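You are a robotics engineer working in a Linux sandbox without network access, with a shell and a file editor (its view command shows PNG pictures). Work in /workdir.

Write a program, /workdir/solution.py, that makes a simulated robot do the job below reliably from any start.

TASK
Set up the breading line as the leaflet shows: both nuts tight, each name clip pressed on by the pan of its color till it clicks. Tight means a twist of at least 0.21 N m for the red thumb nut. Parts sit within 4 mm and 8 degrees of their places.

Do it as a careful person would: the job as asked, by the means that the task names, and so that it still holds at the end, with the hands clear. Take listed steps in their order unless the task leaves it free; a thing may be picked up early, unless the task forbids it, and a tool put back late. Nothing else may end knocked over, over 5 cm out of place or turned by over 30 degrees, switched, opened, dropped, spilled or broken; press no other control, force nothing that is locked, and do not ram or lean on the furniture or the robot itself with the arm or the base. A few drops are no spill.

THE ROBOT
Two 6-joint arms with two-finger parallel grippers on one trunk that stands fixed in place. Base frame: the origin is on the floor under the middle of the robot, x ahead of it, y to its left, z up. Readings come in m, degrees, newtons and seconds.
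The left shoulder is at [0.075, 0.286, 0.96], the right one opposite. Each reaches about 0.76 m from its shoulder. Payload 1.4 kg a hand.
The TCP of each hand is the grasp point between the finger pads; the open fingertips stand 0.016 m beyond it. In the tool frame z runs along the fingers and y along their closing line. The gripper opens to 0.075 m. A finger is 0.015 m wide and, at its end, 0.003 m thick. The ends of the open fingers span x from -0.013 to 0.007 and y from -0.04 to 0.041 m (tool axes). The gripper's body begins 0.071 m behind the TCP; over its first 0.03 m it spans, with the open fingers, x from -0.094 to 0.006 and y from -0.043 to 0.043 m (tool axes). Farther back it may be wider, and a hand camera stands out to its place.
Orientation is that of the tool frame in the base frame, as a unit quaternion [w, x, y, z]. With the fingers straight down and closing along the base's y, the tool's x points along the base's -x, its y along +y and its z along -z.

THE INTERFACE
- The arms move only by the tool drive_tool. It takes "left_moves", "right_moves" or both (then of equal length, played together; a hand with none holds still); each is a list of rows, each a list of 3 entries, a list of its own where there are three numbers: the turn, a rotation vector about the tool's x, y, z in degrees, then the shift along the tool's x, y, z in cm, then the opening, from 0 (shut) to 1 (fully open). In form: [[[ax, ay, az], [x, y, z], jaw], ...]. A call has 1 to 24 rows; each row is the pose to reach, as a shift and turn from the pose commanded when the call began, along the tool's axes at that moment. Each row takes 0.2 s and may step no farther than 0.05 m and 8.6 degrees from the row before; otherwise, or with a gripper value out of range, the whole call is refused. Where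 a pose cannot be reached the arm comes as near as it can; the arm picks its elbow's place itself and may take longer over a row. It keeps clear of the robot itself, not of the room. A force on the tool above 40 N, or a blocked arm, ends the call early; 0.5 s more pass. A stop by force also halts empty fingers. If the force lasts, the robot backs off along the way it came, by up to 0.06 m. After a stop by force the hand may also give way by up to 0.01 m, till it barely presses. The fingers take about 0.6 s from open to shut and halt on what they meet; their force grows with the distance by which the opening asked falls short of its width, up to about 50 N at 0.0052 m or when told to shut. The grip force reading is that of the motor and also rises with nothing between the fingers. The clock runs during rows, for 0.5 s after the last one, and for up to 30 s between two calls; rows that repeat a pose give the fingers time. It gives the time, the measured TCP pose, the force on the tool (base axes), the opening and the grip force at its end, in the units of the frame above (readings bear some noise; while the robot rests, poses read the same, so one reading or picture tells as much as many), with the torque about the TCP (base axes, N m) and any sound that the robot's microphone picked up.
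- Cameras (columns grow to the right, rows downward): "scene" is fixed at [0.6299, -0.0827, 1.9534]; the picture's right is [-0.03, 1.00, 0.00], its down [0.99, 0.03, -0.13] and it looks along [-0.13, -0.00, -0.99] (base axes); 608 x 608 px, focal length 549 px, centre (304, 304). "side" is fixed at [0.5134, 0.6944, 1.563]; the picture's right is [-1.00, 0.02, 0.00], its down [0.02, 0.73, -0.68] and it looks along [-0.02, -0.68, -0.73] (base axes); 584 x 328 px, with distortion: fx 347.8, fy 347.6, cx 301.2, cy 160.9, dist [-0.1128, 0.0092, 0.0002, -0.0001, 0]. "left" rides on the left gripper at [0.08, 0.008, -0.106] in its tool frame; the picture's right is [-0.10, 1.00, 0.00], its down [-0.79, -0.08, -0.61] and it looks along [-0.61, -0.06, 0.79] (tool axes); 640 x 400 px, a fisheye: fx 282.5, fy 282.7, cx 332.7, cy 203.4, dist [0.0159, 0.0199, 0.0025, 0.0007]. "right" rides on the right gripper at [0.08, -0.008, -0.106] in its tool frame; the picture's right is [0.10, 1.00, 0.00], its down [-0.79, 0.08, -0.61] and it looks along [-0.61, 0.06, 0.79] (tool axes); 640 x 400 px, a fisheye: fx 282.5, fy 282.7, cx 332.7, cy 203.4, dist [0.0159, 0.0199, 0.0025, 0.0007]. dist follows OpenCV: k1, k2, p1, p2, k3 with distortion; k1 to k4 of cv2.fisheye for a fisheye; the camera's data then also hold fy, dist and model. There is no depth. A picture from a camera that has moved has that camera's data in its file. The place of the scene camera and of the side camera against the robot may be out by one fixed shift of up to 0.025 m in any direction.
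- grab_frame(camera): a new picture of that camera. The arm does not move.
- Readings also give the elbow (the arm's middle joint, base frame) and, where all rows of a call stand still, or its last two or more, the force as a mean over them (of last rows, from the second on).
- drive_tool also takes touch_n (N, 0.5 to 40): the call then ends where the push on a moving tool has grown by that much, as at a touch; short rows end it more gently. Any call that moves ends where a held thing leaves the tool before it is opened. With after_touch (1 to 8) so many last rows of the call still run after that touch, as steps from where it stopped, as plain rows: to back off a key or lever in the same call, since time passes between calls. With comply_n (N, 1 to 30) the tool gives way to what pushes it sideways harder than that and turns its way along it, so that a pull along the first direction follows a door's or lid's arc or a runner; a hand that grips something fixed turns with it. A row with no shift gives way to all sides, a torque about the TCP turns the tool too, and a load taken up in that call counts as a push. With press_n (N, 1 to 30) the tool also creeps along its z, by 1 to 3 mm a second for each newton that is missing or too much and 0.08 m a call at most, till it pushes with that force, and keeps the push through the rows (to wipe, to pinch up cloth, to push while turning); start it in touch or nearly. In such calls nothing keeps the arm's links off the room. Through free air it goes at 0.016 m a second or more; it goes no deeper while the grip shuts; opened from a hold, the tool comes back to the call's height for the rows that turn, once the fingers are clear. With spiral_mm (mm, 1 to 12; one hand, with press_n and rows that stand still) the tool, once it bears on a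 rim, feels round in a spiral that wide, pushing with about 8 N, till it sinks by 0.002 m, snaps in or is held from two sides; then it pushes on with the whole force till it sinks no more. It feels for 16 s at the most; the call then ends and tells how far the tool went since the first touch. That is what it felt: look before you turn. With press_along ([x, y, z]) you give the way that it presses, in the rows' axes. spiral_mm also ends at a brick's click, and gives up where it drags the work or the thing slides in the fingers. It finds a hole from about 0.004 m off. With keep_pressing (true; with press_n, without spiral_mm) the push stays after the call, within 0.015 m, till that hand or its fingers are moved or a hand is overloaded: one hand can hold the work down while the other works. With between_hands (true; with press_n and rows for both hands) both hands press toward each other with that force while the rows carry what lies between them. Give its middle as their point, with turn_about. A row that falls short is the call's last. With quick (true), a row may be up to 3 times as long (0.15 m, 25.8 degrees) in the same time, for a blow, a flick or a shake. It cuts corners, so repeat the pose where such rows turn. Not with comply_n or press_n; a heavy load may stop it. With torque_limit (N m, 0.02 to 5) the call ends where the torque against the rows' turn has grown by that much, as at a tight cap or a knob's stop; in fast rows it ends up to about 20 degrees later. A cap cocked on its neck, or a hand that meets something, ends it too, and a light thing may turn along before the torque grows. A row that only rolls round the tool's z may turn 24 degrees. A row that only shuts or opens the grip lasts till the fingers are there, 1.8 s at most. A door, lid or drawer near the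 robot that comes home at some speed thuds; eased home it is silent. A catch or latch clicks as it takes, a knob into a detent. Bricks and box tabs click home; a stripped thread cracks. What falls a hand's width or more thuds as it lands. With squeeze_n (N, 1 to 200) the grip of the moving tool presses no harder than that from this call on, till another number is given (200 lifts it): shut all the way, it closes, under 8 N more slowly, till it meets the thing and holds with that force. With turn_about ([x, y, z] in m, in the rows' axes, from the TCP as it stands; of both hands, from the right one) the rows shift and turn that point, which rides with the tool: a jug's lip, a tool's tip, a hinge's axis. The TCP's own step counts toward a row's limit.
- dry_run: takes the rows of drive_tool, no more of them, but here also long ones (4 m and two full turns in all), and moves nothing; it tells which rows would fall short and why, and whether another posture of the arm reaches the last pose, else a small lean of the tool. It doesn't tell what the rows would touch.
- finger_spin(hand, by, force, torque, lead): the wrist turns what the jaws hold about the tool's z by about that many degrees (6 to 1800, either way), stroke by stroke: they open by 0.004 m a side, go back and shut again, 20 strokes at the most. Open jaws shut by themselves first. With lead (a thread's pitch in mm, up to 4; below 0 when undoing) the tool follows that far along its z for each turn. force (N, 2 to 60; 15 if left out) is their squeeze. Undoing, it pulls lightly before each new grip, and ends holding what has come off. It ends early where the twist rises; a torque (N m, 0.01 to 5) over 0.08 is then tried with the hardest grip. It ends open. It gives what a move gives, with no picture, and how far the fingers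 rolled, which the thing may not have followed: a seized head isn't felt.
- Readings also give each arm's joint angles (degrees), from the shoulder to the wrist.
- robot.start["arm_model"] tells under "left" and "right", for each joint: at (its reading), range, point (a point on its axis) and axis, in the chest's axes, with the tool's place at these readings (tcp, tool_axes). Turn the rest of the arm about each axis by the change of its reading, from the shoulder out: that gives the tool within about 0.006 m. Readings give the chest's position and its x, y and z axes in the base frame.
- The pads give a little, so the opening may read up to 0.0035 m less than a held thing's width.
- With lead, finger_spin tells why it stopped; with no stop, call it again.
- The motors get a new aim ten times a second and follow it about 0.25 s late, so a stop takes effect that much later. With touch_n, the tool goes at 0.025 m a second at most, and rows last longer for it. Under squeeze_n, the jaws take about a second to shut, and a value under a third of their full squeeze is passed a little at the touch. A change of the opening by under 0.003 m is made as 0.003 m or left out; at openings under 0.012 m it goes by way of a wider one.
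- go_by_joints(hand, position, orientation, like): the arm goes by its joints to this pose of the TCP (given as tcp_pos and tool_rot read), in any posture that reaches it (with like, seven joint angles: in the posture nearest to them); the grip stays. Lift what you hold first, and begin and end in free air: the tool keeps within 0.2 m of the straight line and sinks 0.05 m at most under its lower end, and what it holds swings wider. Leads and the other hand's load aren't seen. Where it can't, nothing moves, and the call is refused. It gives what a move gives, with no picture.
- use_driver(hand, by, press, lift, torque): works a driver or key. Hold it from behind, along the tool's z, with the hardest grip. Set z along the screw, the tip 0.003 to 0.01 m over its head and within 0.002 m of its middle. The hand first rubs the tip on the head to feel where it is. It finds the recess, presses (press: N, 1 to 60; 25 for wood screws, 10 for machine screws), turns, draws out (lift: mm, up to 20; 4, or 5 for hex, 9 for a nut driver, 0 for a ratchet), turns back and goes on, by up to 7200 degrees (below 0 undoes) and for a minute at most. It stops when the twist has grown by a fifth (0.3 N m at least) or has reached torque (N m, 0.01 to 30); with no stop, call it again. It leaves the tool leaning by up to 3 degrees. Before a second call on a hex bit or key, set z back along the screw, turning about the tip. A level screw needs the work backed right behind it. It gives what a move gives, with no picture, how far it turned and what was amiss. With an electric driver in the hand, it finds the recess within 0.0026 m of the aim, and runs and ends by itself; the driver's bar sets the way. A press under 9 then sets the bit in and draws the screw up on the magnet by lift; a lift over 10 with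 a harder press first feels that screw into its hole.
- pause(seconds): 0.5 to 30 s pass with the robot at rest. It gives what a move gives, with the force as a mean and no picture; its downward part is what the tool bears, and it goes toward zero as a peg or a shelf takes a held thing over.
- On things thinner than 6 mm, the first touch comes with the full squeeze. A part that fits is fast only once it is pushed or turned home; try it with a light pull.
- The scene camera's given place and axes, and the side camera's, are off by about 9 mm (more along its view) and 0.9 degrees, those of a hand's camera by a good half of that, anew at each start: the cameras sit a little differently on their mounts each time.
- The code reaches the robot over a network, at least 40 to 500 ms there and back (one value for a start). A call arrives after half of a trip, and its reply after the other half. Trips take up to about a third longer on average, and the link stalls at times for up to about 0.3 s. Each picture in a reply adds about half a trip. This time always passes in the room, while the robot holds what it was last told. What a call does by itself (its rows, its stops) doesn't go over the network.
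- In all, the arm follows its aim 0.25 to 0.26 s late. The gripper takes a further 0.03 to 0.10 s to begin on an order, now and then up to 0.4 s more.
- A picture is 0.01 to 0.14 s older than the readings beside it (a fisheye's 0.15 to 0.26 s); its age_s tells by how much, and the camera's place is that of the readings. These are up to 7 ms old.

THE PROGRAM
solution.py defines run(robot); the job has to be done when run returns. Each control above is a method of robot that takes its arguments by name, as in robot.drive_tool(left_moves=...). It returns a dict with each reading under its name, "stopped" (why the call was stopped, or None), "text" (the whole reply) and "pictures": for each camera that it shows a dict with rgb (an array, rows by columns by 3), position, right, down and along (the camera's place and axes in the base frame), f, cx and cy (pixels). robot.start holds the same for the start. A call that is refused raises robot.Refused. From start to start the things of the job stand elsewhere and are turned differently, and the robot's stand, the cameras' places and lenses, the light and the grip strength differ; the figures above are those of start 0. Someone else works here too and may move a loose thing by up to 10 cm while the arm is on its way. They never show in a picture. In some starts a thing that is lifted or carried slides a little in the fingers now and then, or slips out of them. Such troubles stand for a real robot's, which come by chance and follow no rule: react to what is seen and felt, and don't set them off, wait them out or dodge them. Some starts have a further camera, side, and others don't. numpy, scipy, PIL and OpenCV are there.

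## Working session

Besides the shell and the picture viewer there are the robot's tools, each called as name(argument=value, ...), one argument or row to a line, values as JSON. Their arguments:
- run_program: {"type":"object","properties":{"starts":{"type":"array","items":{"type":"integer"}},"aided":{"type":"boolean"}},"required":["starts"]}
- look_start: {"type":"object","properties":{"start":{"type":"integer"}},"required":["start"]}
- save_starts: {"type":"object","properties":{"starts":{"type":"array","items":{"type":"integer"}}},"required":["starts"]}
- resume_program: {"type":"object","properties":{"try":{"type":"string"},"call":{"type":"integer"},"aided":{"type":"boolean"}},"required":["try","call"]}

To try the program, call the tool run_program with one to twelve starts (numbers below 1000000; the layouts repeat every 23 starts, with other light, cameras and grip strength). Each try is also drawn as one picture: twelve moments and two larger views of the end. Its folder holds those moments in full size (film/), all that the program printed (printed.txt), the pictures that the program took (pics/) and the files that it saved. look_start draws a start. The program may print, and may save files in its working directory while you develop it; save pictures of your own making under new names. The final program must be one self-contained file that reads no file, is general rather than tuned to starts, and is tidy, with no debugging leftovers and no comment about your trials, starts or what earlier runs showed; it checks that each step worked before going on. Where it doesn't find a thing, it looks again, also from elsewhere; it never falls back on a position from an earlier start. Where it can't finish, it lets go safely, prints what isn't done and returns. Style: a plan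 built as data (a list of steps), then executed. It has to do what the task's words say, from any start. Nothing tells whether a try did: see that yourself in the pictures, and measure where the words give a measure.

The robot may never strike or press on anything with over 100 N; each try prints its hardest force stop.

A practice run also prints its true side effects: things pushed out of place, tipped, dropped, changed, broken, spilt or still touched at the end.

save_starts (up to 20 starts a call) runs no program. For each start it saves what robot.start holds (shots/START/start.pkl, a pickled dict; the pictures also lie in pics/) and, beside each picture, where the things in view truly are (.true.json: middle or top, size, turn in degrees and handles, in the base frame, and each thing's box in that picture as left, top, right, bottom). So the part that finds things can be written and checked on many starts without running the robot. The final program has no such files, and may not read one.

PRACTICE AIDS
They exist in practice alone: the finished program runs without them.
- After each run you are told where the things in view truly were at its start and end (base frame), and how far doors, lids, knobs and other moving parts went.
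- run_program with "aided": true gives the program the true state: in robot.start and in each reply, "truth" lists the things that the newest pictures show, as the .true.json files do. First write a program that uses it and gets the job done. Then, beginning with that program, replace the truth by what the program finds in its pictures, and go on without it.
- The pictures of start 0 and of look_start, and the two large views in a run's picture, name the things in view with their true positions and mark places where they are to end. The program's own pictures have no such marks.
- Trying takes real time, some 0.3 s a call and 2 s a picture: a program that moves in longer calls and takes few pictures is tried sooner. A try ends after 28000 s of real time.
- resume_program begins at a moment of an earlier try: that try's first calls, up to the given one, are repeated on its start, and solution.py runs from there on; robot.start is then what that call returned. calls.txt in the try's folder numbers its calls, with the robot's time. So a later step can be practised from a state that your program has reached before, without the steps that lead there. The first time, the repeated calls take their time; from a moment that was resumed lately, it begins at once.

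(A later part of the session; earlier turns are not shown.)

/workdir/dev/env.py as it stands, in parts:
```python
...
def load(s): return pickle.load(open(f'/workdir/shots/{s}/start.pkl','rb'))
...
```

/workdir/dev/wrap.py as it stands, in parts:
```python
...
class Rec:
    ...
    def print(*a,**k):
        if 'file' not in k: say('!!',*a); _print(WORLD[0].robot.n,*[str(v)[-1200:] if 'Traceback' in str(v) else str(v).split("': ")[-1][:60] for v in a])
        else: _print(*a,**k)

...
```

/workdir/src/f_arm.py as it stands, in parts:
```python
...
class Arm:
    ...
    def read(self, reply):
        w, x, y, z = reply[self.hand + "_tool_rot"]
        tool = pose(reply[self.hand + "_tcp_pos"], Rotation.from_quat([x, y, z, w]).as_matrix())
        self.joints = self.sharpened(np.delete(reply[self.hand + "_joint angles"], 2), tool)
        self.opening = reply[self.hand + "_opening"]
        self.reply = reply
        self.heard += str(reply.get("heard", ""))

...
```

```bash
cd /workdir && ls; ls tries 2>/dev/null | tail -5; cat dev/tr.sh dev/tx.py dev/t_j.py dev/wrap.py dev/full.py dev/short.py dev/mk.py
```

```text
cams.pkl
crop.py
dev
fits6.pkl
leaf.pkl
mo.py
mont.py
pics
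rect.py
runs
shots
solution.py
src
start0
t.py
v
#!/bin/bash
# tr.sh run_start from to [looks]
f=$(ls -d /workdir/runs/${1%_*}_start${1#*_})/trace.txt
awk -v a=${2:-0} -v b=${3:-99999} -v l=$4 '{ if ($1=="look") n=$2; else if ($1!="!!") n=$1; if (n+0>=a && n+0<=b && (l!="" || $1!="look")) print }' $f | sed -E 's/ +/ /g; s/\[ /[/g; s/ \]/]/g' | cut -c1-150
# tx.py run from to : reply texts (non reading lines)
import pickle,sys,glob,numpy as np
r,s=sys.argv[1].split('_'); d0=glob.glob(f'/workdir/runs/{r}_start{s}')[0]; st,log=pickle.load(open(d0+'/log.pkl','rb'))
log=[l for l in log if l[0]!='note']; n0=len(open(d0+'/calls.txt').read().strip().split('\n'))-len(log)
for n in range(int(sys.argv[2]),int(sys.argv[3])+1):
    if n-n0-1>=len(log): break
    name,k,d=log[n-n0-1]
    if name=='grab_frame': print(n,'pic'); continue
    h='left' if 'left_moves' in k or k.get('hand')=='left' else 'right'
    extra=[l[:260] for l in d['text'].split('\n') if not l.startswith(('left_','right_','time','chest','stops')) and 'allow a turn' not in l]
    print(n,name[:5],h[0],len(k.get(h+'_moves',[])),d[h+'_tcp_pos'],np.delete(d[h+'_joint angles'],2).tolist(),'F',d[h+'_ft_force'],'o',d[h+'_opening'],*extra)
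# t_j.py run from to : per drive call, last command minus reading before (lead), motion of joints, tool shift
import sys
exec(open('/workdir/dev/offline.py').read())
np.set_printoptions(precision=2,suppress=True,linewidth=200)
d=rundir(sys.argv[1].replace('_','_start')); st,log=pickle.load(open(d+'/log.pkl','rb')); total=len(open(d+'/calls.txt').read().strip().split('\n')); n=total-sum(l[0]!='note' for l in log)
A=Arm(Fake(load(0)),sys.argv[4]); h=A.hand; q=None
for name,k,r in log:
    if name=='note':
        if k[0]=='follow' and k[1]==h and int(sys.argv[2])<=n<=int(sys.argv[3]): print('      want',k[4]-k[3],'bias',k[6],'band',k[7])
        continue
    n+=1
    if name=='grab_frame' or h+'_moves' not in k: continue
    before=A.joints; A.read(r)
    if int(sys.argv[2])<=n<=int(sys.argv[3]): print(n,len(k[h+'_moves']),'dq',A.joints-before,'dx',((forward(h,A.joints)-forward(h,before))[:3,3]/MM).round(1),'F',r[h+'_ft_force'])
print(A.joints)


import pickle as _pk, time as _t, base64 as _b, zlib as _z, traceback as _tb, os as _os, sys as _sys
class Rec:
    def __init__(s,robot): s.r=robot; s.start=robot.start; s.Refused=robot.Refused; s.log=[]; s.n=globals().get('CALL0',0); s.truth=None
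    def __getattr__(s,n):
        f=getattr(s.r,n)
        def g(**k):
            d=f(**k); s.n+=1
            if d.get('truth'): s.truth=d['truth']
            if n!='grab_frame':
                if d.get('stopped'): say('!! STOP',s.n,d['stopped'][:90])
                snd=[l for l in d['text'].split('\n') if 'sound' in l.lower() or 'heard' in l.lower()]
                if snd: say('!! SND',s.n,snd)
            s.log.append((n,k,d if n=='grab_frame' else {a:b for a,b in d.items() if a!='pictures'})); return d
        return g
    def note(s,*a): s.log.append(('note',a,None))
    def save(s):
        for n,k,d in s.log:
            if n=='grab_frame':
                for p in d['pictures'].values(): p['rgb']=cv2.imencode('.jpg',p['rgb'],[1,96,cv2.IMWRITE_JPEG_SAMPLING_FACTOR,cv2.IMWRITE_JPEG_SAMPLING_FACTOR_444])[1]
        _pk.dump((s.start,s.log),open('log.pkl','wb'))
np.set_printoptions(suppress=True,precision=1,linewidth=200)
def g6(v): return np.r_[v[:3]/MM,v[3:]/DEG]
def ori(yaw=0,pitch=0): return rot_z(yaw)@rot_y(-pitch)@FINGERS_DOWN
def _draw(fit,sc=2):
    im=cv2.resize((255*(fit.view.rgb/255.)**.8).astype('u1'),None,fx=sc,fy=sc,interpolation=cv2.INTER_CUBIC)
    if len(fit.owner)>=10:
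        for p,m in zip(fit.linearise(fit.state)[0],fit.match):
            cv2.circle(im,tuple(int(v) for v in ((p+.5)*sc-.5)*8),5,(0,255,0) if m>0.3 else (255,0,255),-1,cv2.LINE_AA,3)
    return im[::-1,::-1,::-1].copy() if fit.view.fisheye else im[...,::-1]
def _state(world):
    return dict(parts={n:{k:(v.hand if k=='holder' and v else SEATS.index(v) if k=='seat' and v else v) for k,v in vars(p).items() if k not in('shape','kind')} for n,p in world.parts.items()},
        arms={a.hand:{k:(v.name if k=='load' and v else v) for k,v in vars(a).items() if k not in('robot','reply')} for a in world.arms},
        world={k:v for k,v in vars(world).items() if k not in('robot','parts','frame','arms')})
def _restore(world,st):
    arms={a.hand:a for a in world.arms}; vars(world).update(st['world'])
    if 'table' in st: world.table=np.array([[.3,-.5],[.8,.5]])
    for n,d in st['parts'].items():
        p=world.parts[n]; vars(p).update(d); p.holder=arms.get(p.holder); p.seat=None if p.seat is None else SEATS[p.seat]
        if p.cov.shape==(6,6): p.cov=block_diag(p.cov,np.zeros((3,3)))
    for h,d in st['arms'].items():
        a=arms[h]; vars(a).update(d); a.load=world.parts.get(a.load)
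        if globals().get('RESET'): a.band=FRICTION
STATES={}; LOOKS=[]; VERBOSE=False; FOCUS=[None]
def mark(world,name):
    STATES[name]=(world.robot.n,_pk.dumps(_state(world))); print('MARK',name,world.robot.n,flush=True)
_look=World.look
def _look2(self,arm,*a,**k):
    before=_pk.dumps(_state(self)); fit=_look(self,arm,*a,**k); n=self.robot.n
    LOOKS.append((n,arm.hand,before,_pk.dumps(_state(self))))
    _os.makedirs('fit',exist_ok=True); cv2.imwrite(f'fit/{n:04d}.jpg',_draw(fit),[1,75])
    if True:
        f=arm.load or FOCUS[0]
        say('             look',n,g6(gap(fit.camera,fit.starts[0])),'frame %.2f/%d'%(self.frame.agreement,self.frame.seen),f and '%s %.2f/%d'%(f.name,f.agreement,f.seen))
    return fit
World.look=_look2
def guarded(robot,body):
    robot=Rec(robot)
    if 'RESUME' in globals():
        pic=dict(rgb=np.zeros((8,8,3),'u1'),right=EX,down=EY,along=EZ,position=EX,f=1,cx=0,cy=0); robot.start=dict(robot.start,pictures=dict(left=pic,right=pic))
        for h in SIDE:
            for k,v in(('_tool_rot',[1,0,0,0]),('_tcp_pos',[.3,0,1]),('_opening',0)): robot.start.setdefault(h+k,v)
    world=WORLD[0]=World(robot)
    if 'RESUME' in globals(): _restore(world,_pk.loads(_z.decompress(_b.b64decode(RESUME))))
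    try: body(world)
    except Exception: print(_tb.format_exc()[-1200:])
    robot.save(); _pk.dump((STATES,LOOKS),open('states.pkl','wb'))
_follow=Arm.follow
def _follow2(self,path,*a,**k):
    q,b,w=self.joints,self.bias,self.band
    try: _follow(self,path,*a,**k)
    finally: self.robot.note('follow',self.hand,self.robot.n,q,np.array(path)[-1],self.joints,b,w,k.get('free',True))
Arm.follow=_follow2
LOGF=open('trace.txt','w') if 'open' in dir(__builtins__) or True else None
def say(*a): print(*a,file=LOGF,flush=True)
_TN={'frame':'breading frame','white pan':'white breading pan','yellow pan':'yellow breading pan','orange pan':'orange breading pan','guard':'splash guard','bridge':'drip bridge','nut':'red thumb nut','egg clip':'egg name clip','crumbs clip':'crumbs name clip','starch clip':'starch name clip','cup':'fork cup'}
def true_rel(world,part):
    T=world.robot.truth; T=T['things'] if isinstance(T,dict) else T
    if not T: return ''
    n=part.name.rstrip(' 12'); c=[o for o in T if o['name']==_TN.get(n,n)]; f=[o for o in T if o['name']=='breading frame']
    if not c or not f: return 'unseen'
    o=min(c,key=lambda o:length(np.array(o['centre'][:2])-part.pose[:2,3])); f=f[0]
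    F=flat_pose(*f['centre'][:2],f['yaw'])@pose((-0.0275,-0.0015,0))
    if part is world.frame: return 'TRUE %.3f %.3f %.0f'%(*F[:2,3],f['yaw'])
    p=apply(inverse(F),o['centre'])/MM; return 'TRUE(%.0f %.0f z%.0f yaw%.0f tilt%.0f)'%(p[0],p[1],(o['foot_top_z'][0]-TABLE)/MM,wrap(o['yaw']-f['yaw']),o['tilt'])
def clock(world):
    return '%4d %4.0fs'%(world.robot.n,next((d['time_s'] for n,k,d in world.robot.log[::-1] if d and 'time_s' in d),0))
WORLD=[None]
def _trace(name,before=None,after=None):
    f=globals()[name]
    def g(*a,**k):
        w=WORLD[0]
        if before: say(clock(w),name,before(*a))
        r=f(*a,**k)
        try:
            if after: say(clock(w),' ',name,'->',after(r,*a))
        except Exception as e: say('trace error',name,e)
        return r
    globals()[name]=g
def _rel(w,p): 
    at=inverse(w.frame.pose)@p.pose; return '%s (%.1f %.1f z%.1f yaw%.1f tilt%.1f) %.2f/%d %s'%(p.name,*at[:3,3]/MM,yaw_of(at),tilt_of(at),p.agreement,p.seen,true_rel(w,p))
def _gn(kind,g): return 'p%d h%d'%(PITCHES[g%14],g//28)
def _mv(w,p,way,seat=None):
    FOCUS[0]=p; mark(w,'m%d'%w.robot.n,True)
    return '%s %s %s t%d cost %.1f %s'%(p.name,way.arm.hand,_gn(p.kind,way.grasp),TWISTS[way.twist],way.cost,'seat' if way.spot is None else 'spot %.2f %.2f %.2f'%tuple(way.spot[:3,3]))
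def _tw(w,t):
    FOCUS[0]=w.frame; mark(w,'m%d'%w.robot.n,True)
    return '%s %s from %.3f %.3f %.0f to %.3f %.3f %.0f'%(t.arm.hand,_gn(FRAME,t.grasp),*w.frame.pose[:2,3],yaw_of(w.frame.pose),*t.frames[-1][:2,3],yaw_of(t.frames[-1]))
def mark(world,name,quiet=False):
    STATES[name]=(world.robot.n,_pk.dumps(_state(world)))
if 'move' in globals():
    _trace('move',_mv); _trace('tow_frame',_tw,lambda r,w,t:'%.3f %.3f %.1f %.2f %s'%(*w.frame.pose[:2,3],yaw_of(w.frame.pose),w.frame.agreement,true_rel(w,w.frame)))
    _trace('pick',None,lambda r,w,p,way:'open %.1f off %s %.2f/%d'%(way.arm.opening/MM,g6(gap(inverse(p.in_hand),p.kind.grasps[way.grasp])),p.agreement,p.seen))
    _trace('close_in',None,lambda r,w,a,*k:_rel(w,a.load)); _trace('held_fast',None,lambda r,w,a,s:'%s %s'%(r,_rel(w,a.load))); _trace('check_guard',None,lambda r,w:_rel(w,w.parts['guard'])); _trace('look_down_on',None,lambda r,w,*k:' '.join('%s:%.2f/%d:%.0f,%.0f,%.0f'%(p.name[:2],p.agreement,p.seen,length(misfit(w,p,p.seat)[:2])/MM,misfit(w,p,p.seat)[2]/MM,length(misfit(w,p,p.seat)[3:])/DEG) for p in w.seated())); _trace('let_go',lambda w,a,*k:_rel(w,a.load),lambda r,w,*k:_rel(w,FOCUS[0]))
    _trace('screw_down',lambda w,n:(FOCUS.__setitem__(0,n),mark(w,'m%d'%w.robot.n),n.name)[2],lambda r,w,n:_rel(w,n)); _trace('recover',lambda w:'',lambda r,w:' '.join('%.2f'%p.mark for p in w.loose()))
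    _trace('press_home',None,lambda r,a:'%s %s'%(r,a.reply[a.hand+'_ft_force'])); _trace('next_offset',None,lambda r,w,a,s,m:'%s after %s %s'%(r/MM,np.array(m[-1])/MM,true_rel(w,a.load)))
    _print=print
    def print(*a,**k):
        if 'file' not in k: say('!!',*a); _print(WORLD[0].robot.n,*[str(v)[-1200:] if 'Traceback' in str(v) else str(v).split("': ")[-1][:60] for v in a])
        else: _print(*a,**k)

_bear=Arm.bear
def _bear2(self,path,force=(0,0,0),pace=GENTLE,**k):
    _bear(self,path,force,pace,**k)
    if pace is STEADY: say(clock(WORLD[0]),'stroke',self.hand,'T',self.reply[self.hand+'_torque'][2],'o%.1f'%(self.opening/MM),true_rel(WORLD[0],FOCUS[0]))
Arm.bear=_bear2
def body(world):
    first=0 if 'RESUME' not in globals() else 3 if world.seated() else 2
    for step in PLAN[first:globals().get('LAST',99)]:
        if not carry_out(world,*step): print('NOT DONE',step[0]); break
    say(clock(world),'end')
def run(robot): guarded(robot,body)
def screw_down(world,nut):
    say(clock(world),'skip screw',_rel(world,nut)); nut.tight=True
_sits=sits
def sits(world,part):
    t,part.tight=part.tight,False; r=_sits(world,part); part.tight=t; return r
# usage: mk.py script [try mark]
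import sys,glob,pickle,base64,zlib
src=''.join(open(f).read() for f in sorted(glob.glob('/workdir/src/*.py')))
extra=''
if len(sys.argv)>2:
    d=glob.glob(f'/workdir/runs/{sys.argv[2]}*')[0]; S,L=pickle.load(open(d+'/states.pkl','rb')); n,st=S[sys.argv[3]] if not sys.argv[3].isdigit() else [(l[0],l[3]) for l in L if l[0]==int(sys.argv[3])][0]
    extra=f"CALL0={n}\nRESUME={base64.b64encode(zlib.compress(st))!r}\n"; print('resume',d.split('/')[-1],'call',n)
open('/workdir/solution.py','w').write(src+'\n'+extra+open('/workdir/dev/wrap.py').read()+open(sys.argv[1]).read())
compile(open('/workdir/solution.py').read(),'s','exec')
```

```bash
cd /workdir && export OMP_NUM_THREADS=1 OPENBLAS_NUM_THREADS=1; dev/tr.sh 041_95 560 790 | cut -c1-110; python dev/tx.py 041_95 712 730
```

```text
 561 1125s stroke left T 0.11 o27.0 TRUE(-110 98 z71 yaw177 tilt0)
 565 1138s stroke left T 0.08 o27.0 TRUE(-110 98 z71 yaw123 tilt0)
 569 1152s stroke left T 0.08 o26.7 TRUE(-110 98 z70 yaw70 tilt0)
 573 1166s stroke left T 0.07 o26.7 TRUE(-110 98 z70 yaw16 tilt0)
 577 1179s stroke left T 0.1 o26.7 TRUE(-110 98 z70 yaw-38 tilt0)
 581 1193s stroke left T 0.07 o27.0 TRUE(-110 98 z70 yaw-92 tilt0)
 585 1206s stroke left T 0.09 o27.0 TRUE(-110 98 z70 yaw-145 tilt0)
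 589 1220s stroke left T -0.01 o26.7 TRUE(-110 98 z69 yaw162 tilt0)
 593 1234s stroke left T 0.12 o26.4 TRUE(-110 98 z69 yaw107 tilt0)
 597 1248s stroke left T 0.08 o27.0 TRUE(-110 98 z69 yaw55 tilt0)
 601 1261s stroke left T 0.09 o27.0 TRUE(-110 98 z69 yaw1 tilt0)
 605 1275s stroke left T 0.1 o26.7 TRUE(-110 98 z69 yaw-52 tilt0)
 609 1288s stroke left T 0.08 o26.7 TRUE(-110 98 z68 yaw-105 tilt0)
 613 1299s screw_down -> nut 1 (-109.5 97.9 z68.8 yaw-0.0 tilt0.0) 0.69/52 TRUE(-110 98 z68 yaw-105 tilt0)
 613 1299s screw_down nut 1
 621 1319s stroke left T 0.09 o26.7 TRUE(-110 98 z68 yaw-160 tilt0)
 625 1332s stroke left T 0.09 o27.0 TRUE(-110 98 z68 yaw146 tilt0)
 629 1346s stroke left T 0.1 o27.0 TRUE(-110 98 z68 yaw93 tilt0)
 633 1360s stroke left T 0.09 o26.7 TRUE(-110 98 z68 yaw39 tilt0)
 637 1373s stroke left T 0.02 o26.4 TRUE(-110 98 z68 yaw-15 tilt0)
 641 1387s stroke left T 0.13 o26.7 TRUE(-110 98 z67 yaw-69 tilt0)
 645 1400s stroke left T 0.06 o27.0 TRUE(-110 98 z67 yaw-123 tilt0)
 649 1414s stroke left T 0.07 o27.0 TRUE(-110 98 z67 yaw-177 tilt0)
 653 1427s stroke left T 0.09 o26.7 TRUE(-110 98 z67 yaw130 tilt0)
 657 1441s stroke left T 0.13 o26.4 TRUE(-110 98 z67 yaw74 tilt0)
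 661 1454s stroke left T 0.08 o26.7 TRUE(-110 98 z66 yaw20 tilt0)
 665 1468s stroke left T 0.05 o27.0 TRUE(-110 98 z66 yaw-33 tilt0)
 669 1482s stroke left T 0.06 o27.0 TRUE(-110 98 z66 yaw-87 tilt0)
 673 1495s stroke left T 0.07 o26.7 TRUE(-110 98 z66 yaw-140 tilt0)
 677 1509s stroke left T 0.1 o26.4 TRUE(-110 98 z66 yaw165 tilt0)
 681 1522s stroke left T 0.06 o26.7 TRUE(-110 98 z65 yaw111 tilt0)
 685 1532s screw_down -> nut 1 (-109.6 97.8 z66.1 yaw-0.0 tilt0.0) 0.70/52 TRUE(-110 98 z65 yaw112 tilt0)
 685 1532s screw_down nut 1
 694 1555s stroke left T 0.1 o27.0 TRUE(-110 98 z65 yaw58 tilt0)
 698 1568s stroke left T 0.06 o27.0 TRUE(-110 98 z65 yaw5 tilt0)
 702 1582s stroke left T 0.03 o26.7 TRUE(-110 98 z65 yaw-49 tilt0)
 706 1596s stroke left T 0.09 o26.4 TRUE(-110 98 z65 yaw-102 tilt0)
 710 1609s stroke left T 0.12 o26.7 TRUE(-110 98 z65 yaw-157 tilt0)
 714 1623s stroke left T 0.08 o27.0 TRUE(-110 98 z64 yaw149 tilt0)
 718 1636s stroke left T 0.06 o27.0 TRUE(-110 98 z64 yaw95 tilt0)
 722 1650s stroke left T 0.1 o26.7 TRUE(-110 98 z64 yaw41 tilt0)
!! STOP 723 stopped in row 1 (left hand): the force on the tool passed its limit at 158 N (the reading
!! Trouble in 'tighten the thumb nuts': the left arm was stopped: stopped in row 1 (left hand): the force on t
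 724 1652s recover 
 730 1666s recover -> 0.87 0.86 0.87 0.78 0.76 0.84 0.82 0.70 0.80 0.86 0.80
 730 1666s screw_down nut 1
!! Trouble in 'tighten the thumb nuts': the fingers do not get round the nut 1
 756 1743s recover 
 762 1758s recover -> 0.87 0.86 0.87 0.78 0.77 0.84 0.82 0.70 0.80 0.86 0.80
 762 1758s screw_down nut 1
 772 1793s stroke left T 0.23 o26.7 TRUE(-109 98 z64 yaw17 tilt0)
 778 1810s stroke left T 0.57 o27.0 TRUE(-109 98 z64 yaw-7 tilt0)
 784 1828s stroke left T 0.64 o27.0 TRUE(-109 98 z64 yaw-8 tilt0)
 787 1832s screw_down -> nut 1 (-109.8 97.9 z64.0 yaw-0.0 tilt0.0) 0.76/56 TRUE(-109 98 z64 yaw-8 tilt0)
 787 1832s screw_down nut 2
712 drive l 23 [0.548, 0.0163, 0.831] [29.3, 47.4, 78.0, 16.2, 84.5, -9.3] F [0.3, 0.6, 0.0] o 0.0369
713 drive l 2 [0.548, 0.0163, 0.831] [29.3, 47.4, 78.0, 16.2, 84.4, -9.3] F [0.4, 0.1, 0.9] o 0.027
714 drive l 22 [0.5567, 0.0179, 0.8284] [23.8, 63.6, 45.0, 52.1, 56.7, -65.7] F [-12.3, 3.2, 0.3] o 0.027
715 drive l 4 [0.5562, 0.0172, 0.8295] [23.9, 63.5, 45.0, 52.1, 56.7, -65.6] F [-1.6, 0.3, -0.6] o 0.0369
716 drive l 23 [0.5496, 0.0161, 0.8317] [29.3, 47.6, 77.4, 16.5, 84.6, -9.3] F [1.8, -1.5, -0.6] o 0.0369
717 drive l 2 [0.5495, 0.0163, 0.8315] [29.2, 47.6, 77.4, 16.4, 84.5, -9.3] F [-0.1, -0.2, -0.2] o 0.027
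718 drive l 22 [0.5567, 0.017, 0.829] [23.8, 63.5, 45.1, 51.8, 56.4, -65.2] F [-8.9, 2.9, -0.1] o 0.027
719 drive l 4 [0.5561, 0.0163, 0.8294] [23.9, 63.5, 45.1, 52.0, 56.5, -65.3] F [-1.2, 1.0, 0.0] o 0.0369
720 drive l 23 [0.5489, 0.0157, 0.8308] [29.3, 47.7, 77.4, 16.5, 84.7, -9.1] F [0.4, -0.4, -1.0] o 0.0369
721 drive l 2 [0.549, 0.016, 0.8307] [29.3, 47.7, 77.4, 16.5, 84.6, -9.1] F [0.6, 1.0, 0.7] o 0.0267
722 drive l 22 [0.557, 0.0172, 0.8284] [23.9, 64.1, 44.1, 52.6, 56.7, -65.7] F [-10.7, 2.8, -0.2] o 0.0267
723 drive l 4 [0.5639, 0.0141, 0.8438] [23.5, 63.7, 42.0, 53.3, 55.5, -65.7] F [5.8, -2.3, 0.2] o 0.0279 stopped in row 1 (left hand): the force on the tool passed its limit at 158 N (the readings are from after the stop); the commanded pose is now the measured one
724 go_by l 0 [0.5641, 0.014, 0.8438] [23.5, 63.7, 42.0, 53.2, 55.5, -65.7] F [1.1, 0.6, -0.2] o 0.0279
725 drive l 4 [0.5642, 0.0141, 0.844] [23.5, 63.7, 41.9, 53.2, 55.5, -65.7] F [-2.0, 0.4, -0.8] o 0.0369
726 drive l 2 [0.5642, 0.0141, 0.8441] [23.5, 63.7, 41.9, 53.2, 55.5, -65.7] F [2.7, -0.3, 0.5] o 0.045
727 drive l 9 [0.5641, 0.0148, 0.8637] [23.4, 64.0, 36.8, 58.2, 55.5, -65.9] F [-5.8, 1.9, -1.3] o 0.045
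728 drive l 24 [0.3714, 0.5473, 1.0236] [-40.8, 21.8, 68.2, 72.3, 78.8, -22.1] F [4.3, 4.2, 3.2] o 0.045
729 drive l 15 [0.1321, 0.5688, 1.0631] [-75.0, -0.3, 85.0, 79.9, 90.1, 0.2] F [0.5, -1.0, -0.3] o 0.045
730 pic
```

```bash
cd /workdir && export OMP_NUM_THREADS=1 OPENBLAS_NUM_THREADS=1; cat > dev/raw.py <<'E'
# raw.py run from to : full request and reply
import pickle,sys,glob,numpy as np
r,s=sys.argv[1].split('_'); d0=glob.glob(f'/workdir/runs/{r}_start{s}')[0]; st,log=pickle.load(open(d0+'/log.pkl','rb'))
log=[l for l in log if l[0]!='note']; n0=len(open(d0+'/calls.txt').read().strip().split('\n'))-len(log)
for n in range(int(sys.argv[2]),int(sys.argv[3])+1):
    name,k,d=log[n-n0-1]
    if name=='grab_frame': print(n,'pic'); continue
    for a,v in k.items():
        if a.endswith('moves'):
            for row in (v if len(v)<6 else v[-5:]): print('   ',np.round(row[0],2),np.round(row[1],3),round(row[2],3))
        else: print('   ',a,v)
    h='left' if 'left_moves' in k or k.get('hand')=='left' else 'right'; o='right' if h=='left' else 'left'
    print(n,' | '.join(l for l in d['text'].split('\n') if not l.startswith((o+'_','chest'))))
E
python dev/raw.py 041_95 718 719;  python dev/raw.py 041_95 721 723; ls runs/041_start95; cat runs/041_start95/printed.txt | tail -30
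```

```text
    [31.71 -0.63 41.98] [1.516 0.486 1.143] 0.0
    [32.18 -1.02 43.03] [1.319 0.583 1.263] 0.0
    [32.16 -1.32 43.43] [1.118 0.632 1.378] 0.0
    [31.87 -1.43 43.28] [1.018 0.683 1.431] 0.0
    [31.87 -1.43 43.28] [1.018 0.683 1.431] 0.0
718 time_s: 1636.5 | left_tcp_pos: [0.5567, 0.017, 0.829] | left_tool_rot: [0.252, 0.696, 0.638, -0.209] | left_ft_force: [-8.9, 2.9, -0.1] | left_torque: [0.04, -0.13, 0.06] | left_opening: 0.027 | left_grasp_force: 20.5 | left_joint angles: [23.8, 63.5, 0.0, 45.1, 51.8, 56.4, -65.2] | left_elbow: [0.2938, 0.1969, 1.0782] | left joints allow a turn about the tool's z of: [50.0, -30.0]
    [-0.42 -0.04  0.16] [-0.396  0.099 -0.307] 0.493
    [-0.85 -0.09  0.33] [-0.792  0.194 -0.617] 0.493
    [-1.27 -0.14  0.49] [-1.188  0.285 -0.928] 0.493
    [-1.27 -0.14  0.49] [-1.188  0.285 -0.928] 0.493
719 time_s: 1638.0 | left_tcp_pos: [0.5561, 0.0163, 0.8294] | left_tool_rot: [0.252, 0.697, 0.638, -0.209] | left_ft_force: [-1.2, 1.0, 0.0] | left_torque: [0.02, -0.01, 0.01] | left_opening: 0.0369 | left_grasp_force: 0.1 | left_joint angles: [23.9, 63.5, 0.0, 45.1, 52.0, 56.5, -65.3] | left_elbow: [0.2939, 0.1961, 1.078] | left joints allow a turn about the tool's z of: [50.0, -30.0]
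    [ 0.  0. -0.] [-0. -0.  0.] 0.0
    [ 0.  0. -0.] [-0. -0.  0.] 0.0
    squeeze_n 25
721 time_s: 1645.0 | left_tcp_pos: [0.549, 0.016, 0.8307] | left_tool_rot: [0.316, 0.324, 0.886, -0.101] | left_ft_force: [0.6, 1.0, 0.7] | left_mean force: [-0.1, 0.5, -0.24] | left_torque: [-0.15, 0.0, -0.03] | left_opening: 0.0267 | left_grasp_force: 21.2 | left_joint angles: [29.3, 47.7, 0.0, 77.4, 16.5, 84.6, -9.1] | left_elbow: [0.248, 0.1952, 1.138] | left joints allow a turn about the tool's z of: [110.0, -130.0]
    [31.67 -0.63 42.03] [1.492 0.509 1.134] 0.0
    [32.14 -1.02 43.08] [1.293 0.606 1.255] 0.0
    [32.12 -1.33 43.49] [1.091 0.656 1.37 ] 0.0
    [31.83 -1.43 43.33] [0.991 0.707 1.424] 0.0
    [31.83 -1.43 43.33] [0.991 0.707 1.424] 0.0
722 time_s: 1650.1 | left_tcp_pos: [0.557, 0.0172, 0.8284] | left_tool_rot: [0.25, 0.699, 0.637, -0.206] | left_ft_force: [-10.7, 2.8, -0.2] | left_torque: [0.01, -0.15, 0.1] | left_opening: 0.0267 | left_grasp_force: 20.9 | left_joint angles: [23.9, 64.1, 0.0, 44.1, 52.6, 56.7, -65.7] | left_elbow: [0.2949, 0.1959, 1.0751] | left joints allow a turn about the tool's z of: [50.0, -20.0]
    [-0.38  0.08  0.3 ] [-0.382  0.115 -0.303] 0.493
    [-0.75  0.15  0.59] [-0.765  0.227 -0.609] 0.493
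    [-1.13  0.22  0.89] [-1.148  0.333 -0.916] 0.493
    [-1.13  0.22  0.89] [-1.148  0.333 -0.916] 0.493
723 time_s: 1650.8 | left_tcp_pos: [0.5639, 0.0141, 0.8438] | left_tool_rot: [0.267, 0.698, 0.63, -0.209] | left_ft_force: [5.8, -2.3, 0.2] | left_torque: [-0.01, -0.05, -0.02] | left_opening: 0.0279 | left_grasp_force: 0.7 | left_joint angles: [23.5, 63.7, 0.0, 42.0, 53.3, 55.5, -65.7] | left_elbow: [0.295, 0.1981, 1.0771] | left joints allow a turn about the tool's z of: [50.0, -20.0] | stops so far: 1, the hardest at 158 N | stopped in row 1 (left hand): the force on the tool passed its limit at 158 N (the readings are from after the stop); the commanded pose is now the measured one
calls.txt
film
film.png
fit
log.pkl
pics
printed.txt
solution.py
states.pkl
trace.txt
724 the left arm was stopped: stopped in row 1 (left hand): the 
756 the fingers do not get round the nut 1
1014 the fingers did not close on the nut 2
1049 the fingers did not close on the nut 2
```

```bash
cd /workdir && cat src/k_choose.py
```

```text
# ---------------------------------------------------------------- choosing arms, grasps and places

FINGER_ROOM, RELEASE_ROOM = 0.012, 0.007
HANDLING_COST, TOWING_COST, MISHAP_COST = 4, 2, 3
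# Where a part can stand on the frame's deck for a while: x, y, yaw and a cost.
DECK_SPOTS = {GUARD: [(x, y * step, yaw, abs(y)) for x, step in ((-143, 35), (-52.5, 60), (52.5, 60), (175, 60))
                      for y in (-1, 0, 1) for yaw in (-90, 90)],
              NUT: [(x, -94, 0, 2) for x in (-52.5, 52.5)]}
STROKE_HEADINGS, STROKE_PITCHES = np.arange(-270, 270, 6), (0, 15, 28, 35, 41, 46, 50)
STROKE_HEIGHT, STROKE_OPENING, LONGEST_STROKE = 0.0125, 0.037, 90
STROKES = np.array([[hand_pose(EZ * STROKE_HEIGHT, heading, pitch) for heading in STROKE_HEADINGS]
                    for pitch in STROKE_PITCHES])
FRICTION_RADIUS = 0.19
# The robot's own body ends at this x and z; balls about the hand keep clear of it.
BODY_EDGE = np.array([0.166, 0.851])
HAND_BALLS = np.array([[-0.044, 0, -0.055, 0.065], [-0.044, 0, -0.122, 0.052], [0.08, 0, -0.106, 0.015]])

Way = collections.namedtuple("Way", "cost arm grasp twist spot")
Tow = collections.namedtuple("Tow", "arm grasp shift frames blockers")


def reach_cost(arm, tools):
    """How awkward it is for the arm to come down to each of the poses; infinite where it cannot."""
    balls = placed(tools, HAND_BALLS[:, :3])[..., ::2]
    apart = (length(np.maximum(balls - BODY_EDGE, 0)) - HAND_BALLS[:, 3]).min(-1)
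    cost = np.where(apart > 0.018, np.exp(3 - apart / 0.01), np.inf)
    for height in (0, 0.04):
        joints, spare = arm.joints_for(tools + np.outer((0, 0, height, 0), (0, 0, 0, 1)))
        room = np.minimum(joints - JOINT_RANGE[:, 0], JOINT_RANGE[:, 1] - joints).min(-1)
        room = np.minimum(room, joints[..., 1] + 30)
        cost = cost + np.where((spare > 0.004) & (room > 5), np.exp(1 - spare / 0.012) + np.exp(1 - room / 8), np.inf)
    return cost


def clearance_cost(terrain, tools, openings):
    """How tight it is around the gripper and its camera's view at each of the poses; infinite where it would touch."""
    openings = np.broadcast_to(np.minimum(openings, FULL_OPENING) / MM, tools.shape[:-2]).round().ravel()
    flat, cost = tools.reshape(-1, 4, 4), np.full(len(openings), np.inf)
    for opening, first in itertools.product(set(openings), range(0, len(flat), 1000)):
        clear = first + np.flatnonzero(openings[first:first + 1000] == opening)
        for extra, price in enumerate((3, 1.2, 0.4, 0)):
            clear = clear[terrain.headroom(flat[clear], hand_cloud(opening), extra) > 0.5 * MM]
            cost[clear] = price
    return (cost + 3 * (terrain.headroom(flat, SIGHT_LINE) < 0)).reshape(tools.shape[:-2])


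def tool_costs(arms, terrain, tools, openings, wanted=True):
    """For each arm, the cost of having its hand at each of the poses."""
    costs = np.where(wanted, [reach_cost(arm, tools) for arm in arms], np.inf)
    usable = np.isfinite(costs).any(0)
    costs[:, usable] += clearance_cost(terrain, tools[usable], np.broadcast_to(openings, usable.shape)[usable])
    return costs


def finger_room(twist):
    return FINGER_ROOM + np.abs(twist) * 0.6 * MM


def terrain_later(world, part, frame):
    """The terrain by the time of a part's turn, with the frame at this pose and the seats before it taken."""
    earlier = itertools.takewhile(lambda seat: part.name not in seat.names, SEATS)
    things = [(seat.kind.shape, frame @ seat.pose) for seat in earlier] + [(FRAME.shape, frame)]
    return Terrain(things + [(other.shape, other.pose) for other in world.loose() if other is not part])


def pick_costs(world, part, terrain=None):
    """The cost of taking a part from where it is, by arm, grasp and twist."""
    kind, twists = part.kind, np.array(TWISTS)
    tools = part.pose @ kind.approaches
    turned = tools @ inverse(kind.grasps)[:, None]
    free = world.floor_room(turned, part) > 0
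    free &= (kind.period > 0) & (part.carrier is None)
    openings = kind.widths[:, None] + finger_room(twists)
    costs = tool_costs(world.arms, terrain or world.terrain(), tools, openings, free | (twists == 0))
    mishaps = np.array([part.mishaps[arm.hand] for arm in world.arms])
    return costs + (kind.costs + MISHAP_COST * mishaps)[..., None] + np.abs(twists) / 6


def seat_costs(world, seat, frame, also=()):
    """The cost of letting a part go at a seat, by arm and grasp, were the frame at this pose and more seats taken."""
    kind, shift = seat.kind, frame @ inverse(world.frame.pose)
    terrain = Terrain([(other.shape, shift @ other.pose) for other in [world.frame] + world.seated()]
                      + [(other.kind.shape, frame @ other.pose) for other in also])
    costs = tool_costs(world.arms, terrain, frame @ seat.goals[:, None] @ kind.grasps, kind.widths + seat.room)
    return kind.any_turn((costs + seat.prices[:, None]).min(1)) + seat.steepness


def free_spots(world, part, tow):
    """Poses where a part could stand for a while: as they are now, as they are after a tow, and their costs."""
    places = np.vstack(GROUND[::6, ::6])
    spots = np.array([flat_pose(0, 0, yaw) for yaw in range(0, part.kind.period or 1, 30)])[:, None].repeat(len(places), 1)
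    spots[..., :2, 3] = places
    room = world.floor_room(spots, part, tow.frames if tow else ())
    free = (room > 0.008) & (world.overhang(spots, part) < 0)
    now = later = spots[free]
    costs = 2.5 * np.exp(-room[free] / 0.02)
    terrain, sole = world.terrain(part), (part.kind.footprint + 0.012 * EZ, np.full(len(part.kind.footprint), 4))
    towing_hand = apply(FRAME.grasps[tow.grasp] if tow else pose(EZ), hand_cloud(60)[0])
    for x, y, yaw, cost in DECK_SPOTS.get(part.kind, ()):
        at = flat_pose(x * MM, y * MM, yaw, DECK * MM)
        clear = part.shape.distance(apply(inverse(at), towing_hand)).min() > 0.02
        if clear and (part.kind is GUARD or not tow) and terrain.headroom(world.frame.pose @ at, sole) > 0:
            later = np.vstack([later, [(tow.frames[-1] if tow else world.frame.pose) @ at]])
            now, costs = np.vstack([now, [world.frame.pose @ at]]), np.r_[costs, cost]
    return now, later, costs + 2 * length(now[:, :2, 3] - part.pose[:2, 3]) + HANDLING_COST


def best_way(world, costs, spot=None):
    arm, grasp, twist = np.unravel_index(costs.argmin(), costs.shape)
    return Way(costs.min(), world.arms[arm], grasp, twist, spot)


def way_by_spot(world, part, picks, seats, tow=None):
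    """The best way to a spot from which the part can go on to its seat, after the tow if there is one."""
    kind, openings = part.kind, part.kind.widths + FINGER_ROOM
    now, later, costs = free_spots(world, part, tow)
    terrains = world.terrain(part), terrain_later(world, part, tow.frames[-1]) if tow else world.terrain(part)

    def totals(down, up):
        up = up + kind.costs
        onward = np.minimum((up + seats[:, None]).min((0, 2)), up.min((0, 2)) + 5 * HANDLING_COST)
        return kind.any_turn(down), onward + (kind.any_turn(down) + picks.min(-1)[:, None]).min((0, 2))

    best = Way(np.inf, None, 0, 0, None)
    if len(now):
        reaches = [np.array([reach_cost(arm, at[:, None] @ kind.grasps) for arm in world.arms]) for at in (now, later)]
        bounds = costs + totals(*reaches)[1]
        for batch in np.array_split(bounds.argsort(), len(now) // 30 + 1)[:12]:
            if bounds[batch[0]] >= best.cost:
                break
            down, total = totals(*[tool_costs(world.arms, terrain, at[batch, None] @ kind.grasps, openings)
                                   for terrain, at in zip(terrains, (now, later))])
            k = (total + costs[batch]).argmin()
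            way = best_way(world, picks + down[:, k, :, None], now[batch[k]])._replace(cost=total[k] + costs[batch[k]])
            best = min(best, way, key=lambda way: way.cost)
    return best


def way_to_seat(world, part, seat):
    """The best way for a part toward its seat: straight there, or to a spot where it is taken anew."""
    picks, seats = pick_costs(world, part), seat_costs(world, seat, world.frame.pose)
    ways = [best_way(world, picks + seats[..., None])]
    if np.isfinite(picks.min()) and ways[0].cost > picks.min() + seats.min() + HANDLING_COST + 2:
        ways.append(way_by_spot(world, part, picks + part.moves ** 2, seats))
    return min(ways, key=lambda way: way.cost)


def hindrance(world, seat, empty):
    """How much harder the other empty seats get to reach once this one is taken."""
    costs = [[min(seat_costs(world, other, world.frame.pose, also).min(), 30) for also in ([seat], [])]
             for other in empty if other is not seat]
    return sum(after - before for after, before in costs)


def stroke_costs(costs):
    """From the costs along STROKE_HEADINGS, those of strokes by their first heading and their span."""
    spans = np.arange(3, LONGEST_STROKE // 6 + 1)
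    sums = np.cumsum(np.minimum(costs, 1e4), -1)
    first = np.arange(len(STROKE_HEADINGS) - spans[-1] - 1)
    means = (sums[..., first[:, None] + spans + 1] - sums[..., first[:, None]]) / (spans + 1)
    steepness = (np.maximum(np.array(STROKE_PITCHES) - 32, 0) / 6) ** 2
    return means + 55 / spans + steepness[:, None, None], first + 1, spans


@functools.cache
def seat_tools():
    """For each seat, the hand's poses there in the frame's axes, with their costs among the parts before it."""
    frame, found = flat_pose(0.5, 0, 0), []
    things = [(FRAME.shape, frame)]
    for seat in SEATS:
        terrain, kind = Terrain(things), seat.kind
        tools = seat.goals[:, None] @ kind.grasps
        costs = clearance_cost(terrain, frame @ tools, kind.widths + seat.room) + seat.prices[:, None]
        costs += kind.costs + seat.steepness
        found.append((tools[costs < costs.min() + 16], costs[costs < costs.min() + 16]))
        if kind is NUT:
            tools = seat.pose @ STROKES
            found.append((tools, clearance_cost(terrain, frame @ tools, STROKE_OPENING)))
        things.append((kind.shape, frame @ seat.pose))
    return found


def working_costs(world, frames):
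    """How awkward all the seats are to reach with the frame at each of these poses."""
    total = 0
    for tools, costs in seat_tools():
        clear = np.isfinite(costs)
        reach = np.full((len(world.arms), len(frames), *costs.shape), np.inf)
        reach[:, :, clear] = [reach_cost(arm, frames[:, None] @ tools[clear]) + costs[clear] for arm in world.arms]
        if costs.ndim > 1:
            reach = stroke_costs(reach)[0]
        total = total + np.minimum(np.moveaxis(reach, 1, 0).reshape(len(frames), -1).min(1), 40)
    return total


def towed(frame, point, shift):
    """The frame's poses while a point of it is drawn along a straight way; it swings in behind that point."""
    frames, count = [], max(1, round(float(length(shift)) / 0.015))
    for _ in range(count):
        lever = frame[:3, :3] @ (point - (*FRAME.outline.mean(1), 0))
        swing = np.cross(lever, shift / count)[2] / (FRICTION_RADIUS ** 2 + length(lever[:2]) ** 2)
        frame = nudge(frame @ pose(point), np.r_[shift / count, 0, 0, swing]) @ pose(-point)
        frames.append(frame)
    return np.array(frames)


def tows_from(world, grips, point, longest, fixed):
    """The tows that the best of some grips at one point of the frame allow, each with its cost."""
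    frame, loose = world.frame.pose, world.loose()
    own = np.flatnonzero(np.isfinite(grips).any(0))
    for reach, angle in itertools.product(np.arange(0.03, longest, 0.02), range(130, 231, 10)):
        shift = rot_z(angle) @ EX * reach
        costs = grips[:, own] + [reach_cost(arm, pose(shift) @ frame @ FRAME.grasps[own]) for arm in world.arms]
        arm, grasp = np.unravel_index(costs.argmin(), costs.shape)
        frames = towed(frame, point, shift)
        overhang = world.overhang(frames[-1], world.frame)
        if costs.min() < 12 and overhang < 0.03:
            gaps = np.array([outside(FRAME, placed(inverse(frames) @ part.pose, part.kind.footprint)[..., :2]).min()
                             for part in loose])
            blockers = [part for part, room in zip(loose, gaps) if room < 0.004 + 0.04 * reach]
            cost = TOWING_COST + 0.5 * costs.min() + 10 * reach + np.exp(-gaps.clip(0) / 0.012).sum()
            cost += max(overhang - 0.012, 0) / 0.01
            cost += sum(HANDLING_COST * (0.3 + part.moves + part.kind.face_height / 0.05) for part in blockers)
            cost += sum(1000 for part in blockers if part in fixed)
            yield cost, Tow(world.arms[arm], own[grasp], shift, frames, blockers)


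def hemmed_in(world, frame):
    """The loose parts that would get much harder to take with the frame at this pose."""
    return [part for part in world.loose()
            if outside(FRAME, apply(inverse(frame) @ part.pose, part.kind.footprint)[:, :2]).min() < 0.07
            and pick_costs(world, part, terrain_later(world, part, frame)).min() > pick_costs(world, part).min() + 6]


def choose_tow(world, fixed):
    """How best to draw the frame to where all its seats are in reach, if at all. Parts in fixed stay.
    A frame that can be held in few places is first drawn only a little nearer."""
    grips = tool_costs(world.arms, world.terrain(), world.frame.pose @ FRAME.grasps, FRAME.widths + FINGER_ROOM)
    grips = np.where(grips + FRAME.costs < 12, grips + FRAME.costs, np.inf)
    points = (FRAME.grasps @ inverse(PINCH))[:, :3, 3].round(4)
    usable = np.unique(points[np.isfinite(grips).any(0)], axis=0)
    options = [option for point in usable for option in
               tows_from(world, np.where((points == point).all(1), grips, np.inf), point, 0.26 if len(usable) > 6 else 0.1, fixed)]
    poses = [world.frame.pose] + [tow.frames[-1] for _, tow in options]
    keys = np.round([[at[0, 3] / 0.015, at[1, 3] / 0.04, yaw_of(at) / 6] for at in poses])
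    _, first, same = np.unique(keys, axis=0, return_index=True, return_inverse=True)
    totals = 2 * working_costs(world, np.array(poses)[first])[same.ravel()] + ([0] + [cost for cost, _ in options])
    if totals.argmin() == 0:
        return None
    tow = options[totals.argmin() - 1][1]
    tow.blockers.extend(part for part in hemmed_in(world, tow.frames[-1]) if part not in tow.blockers + fixed)
    tow.blockers.sort(key=lambda part: part.kind is GUARD)
    return tow
```

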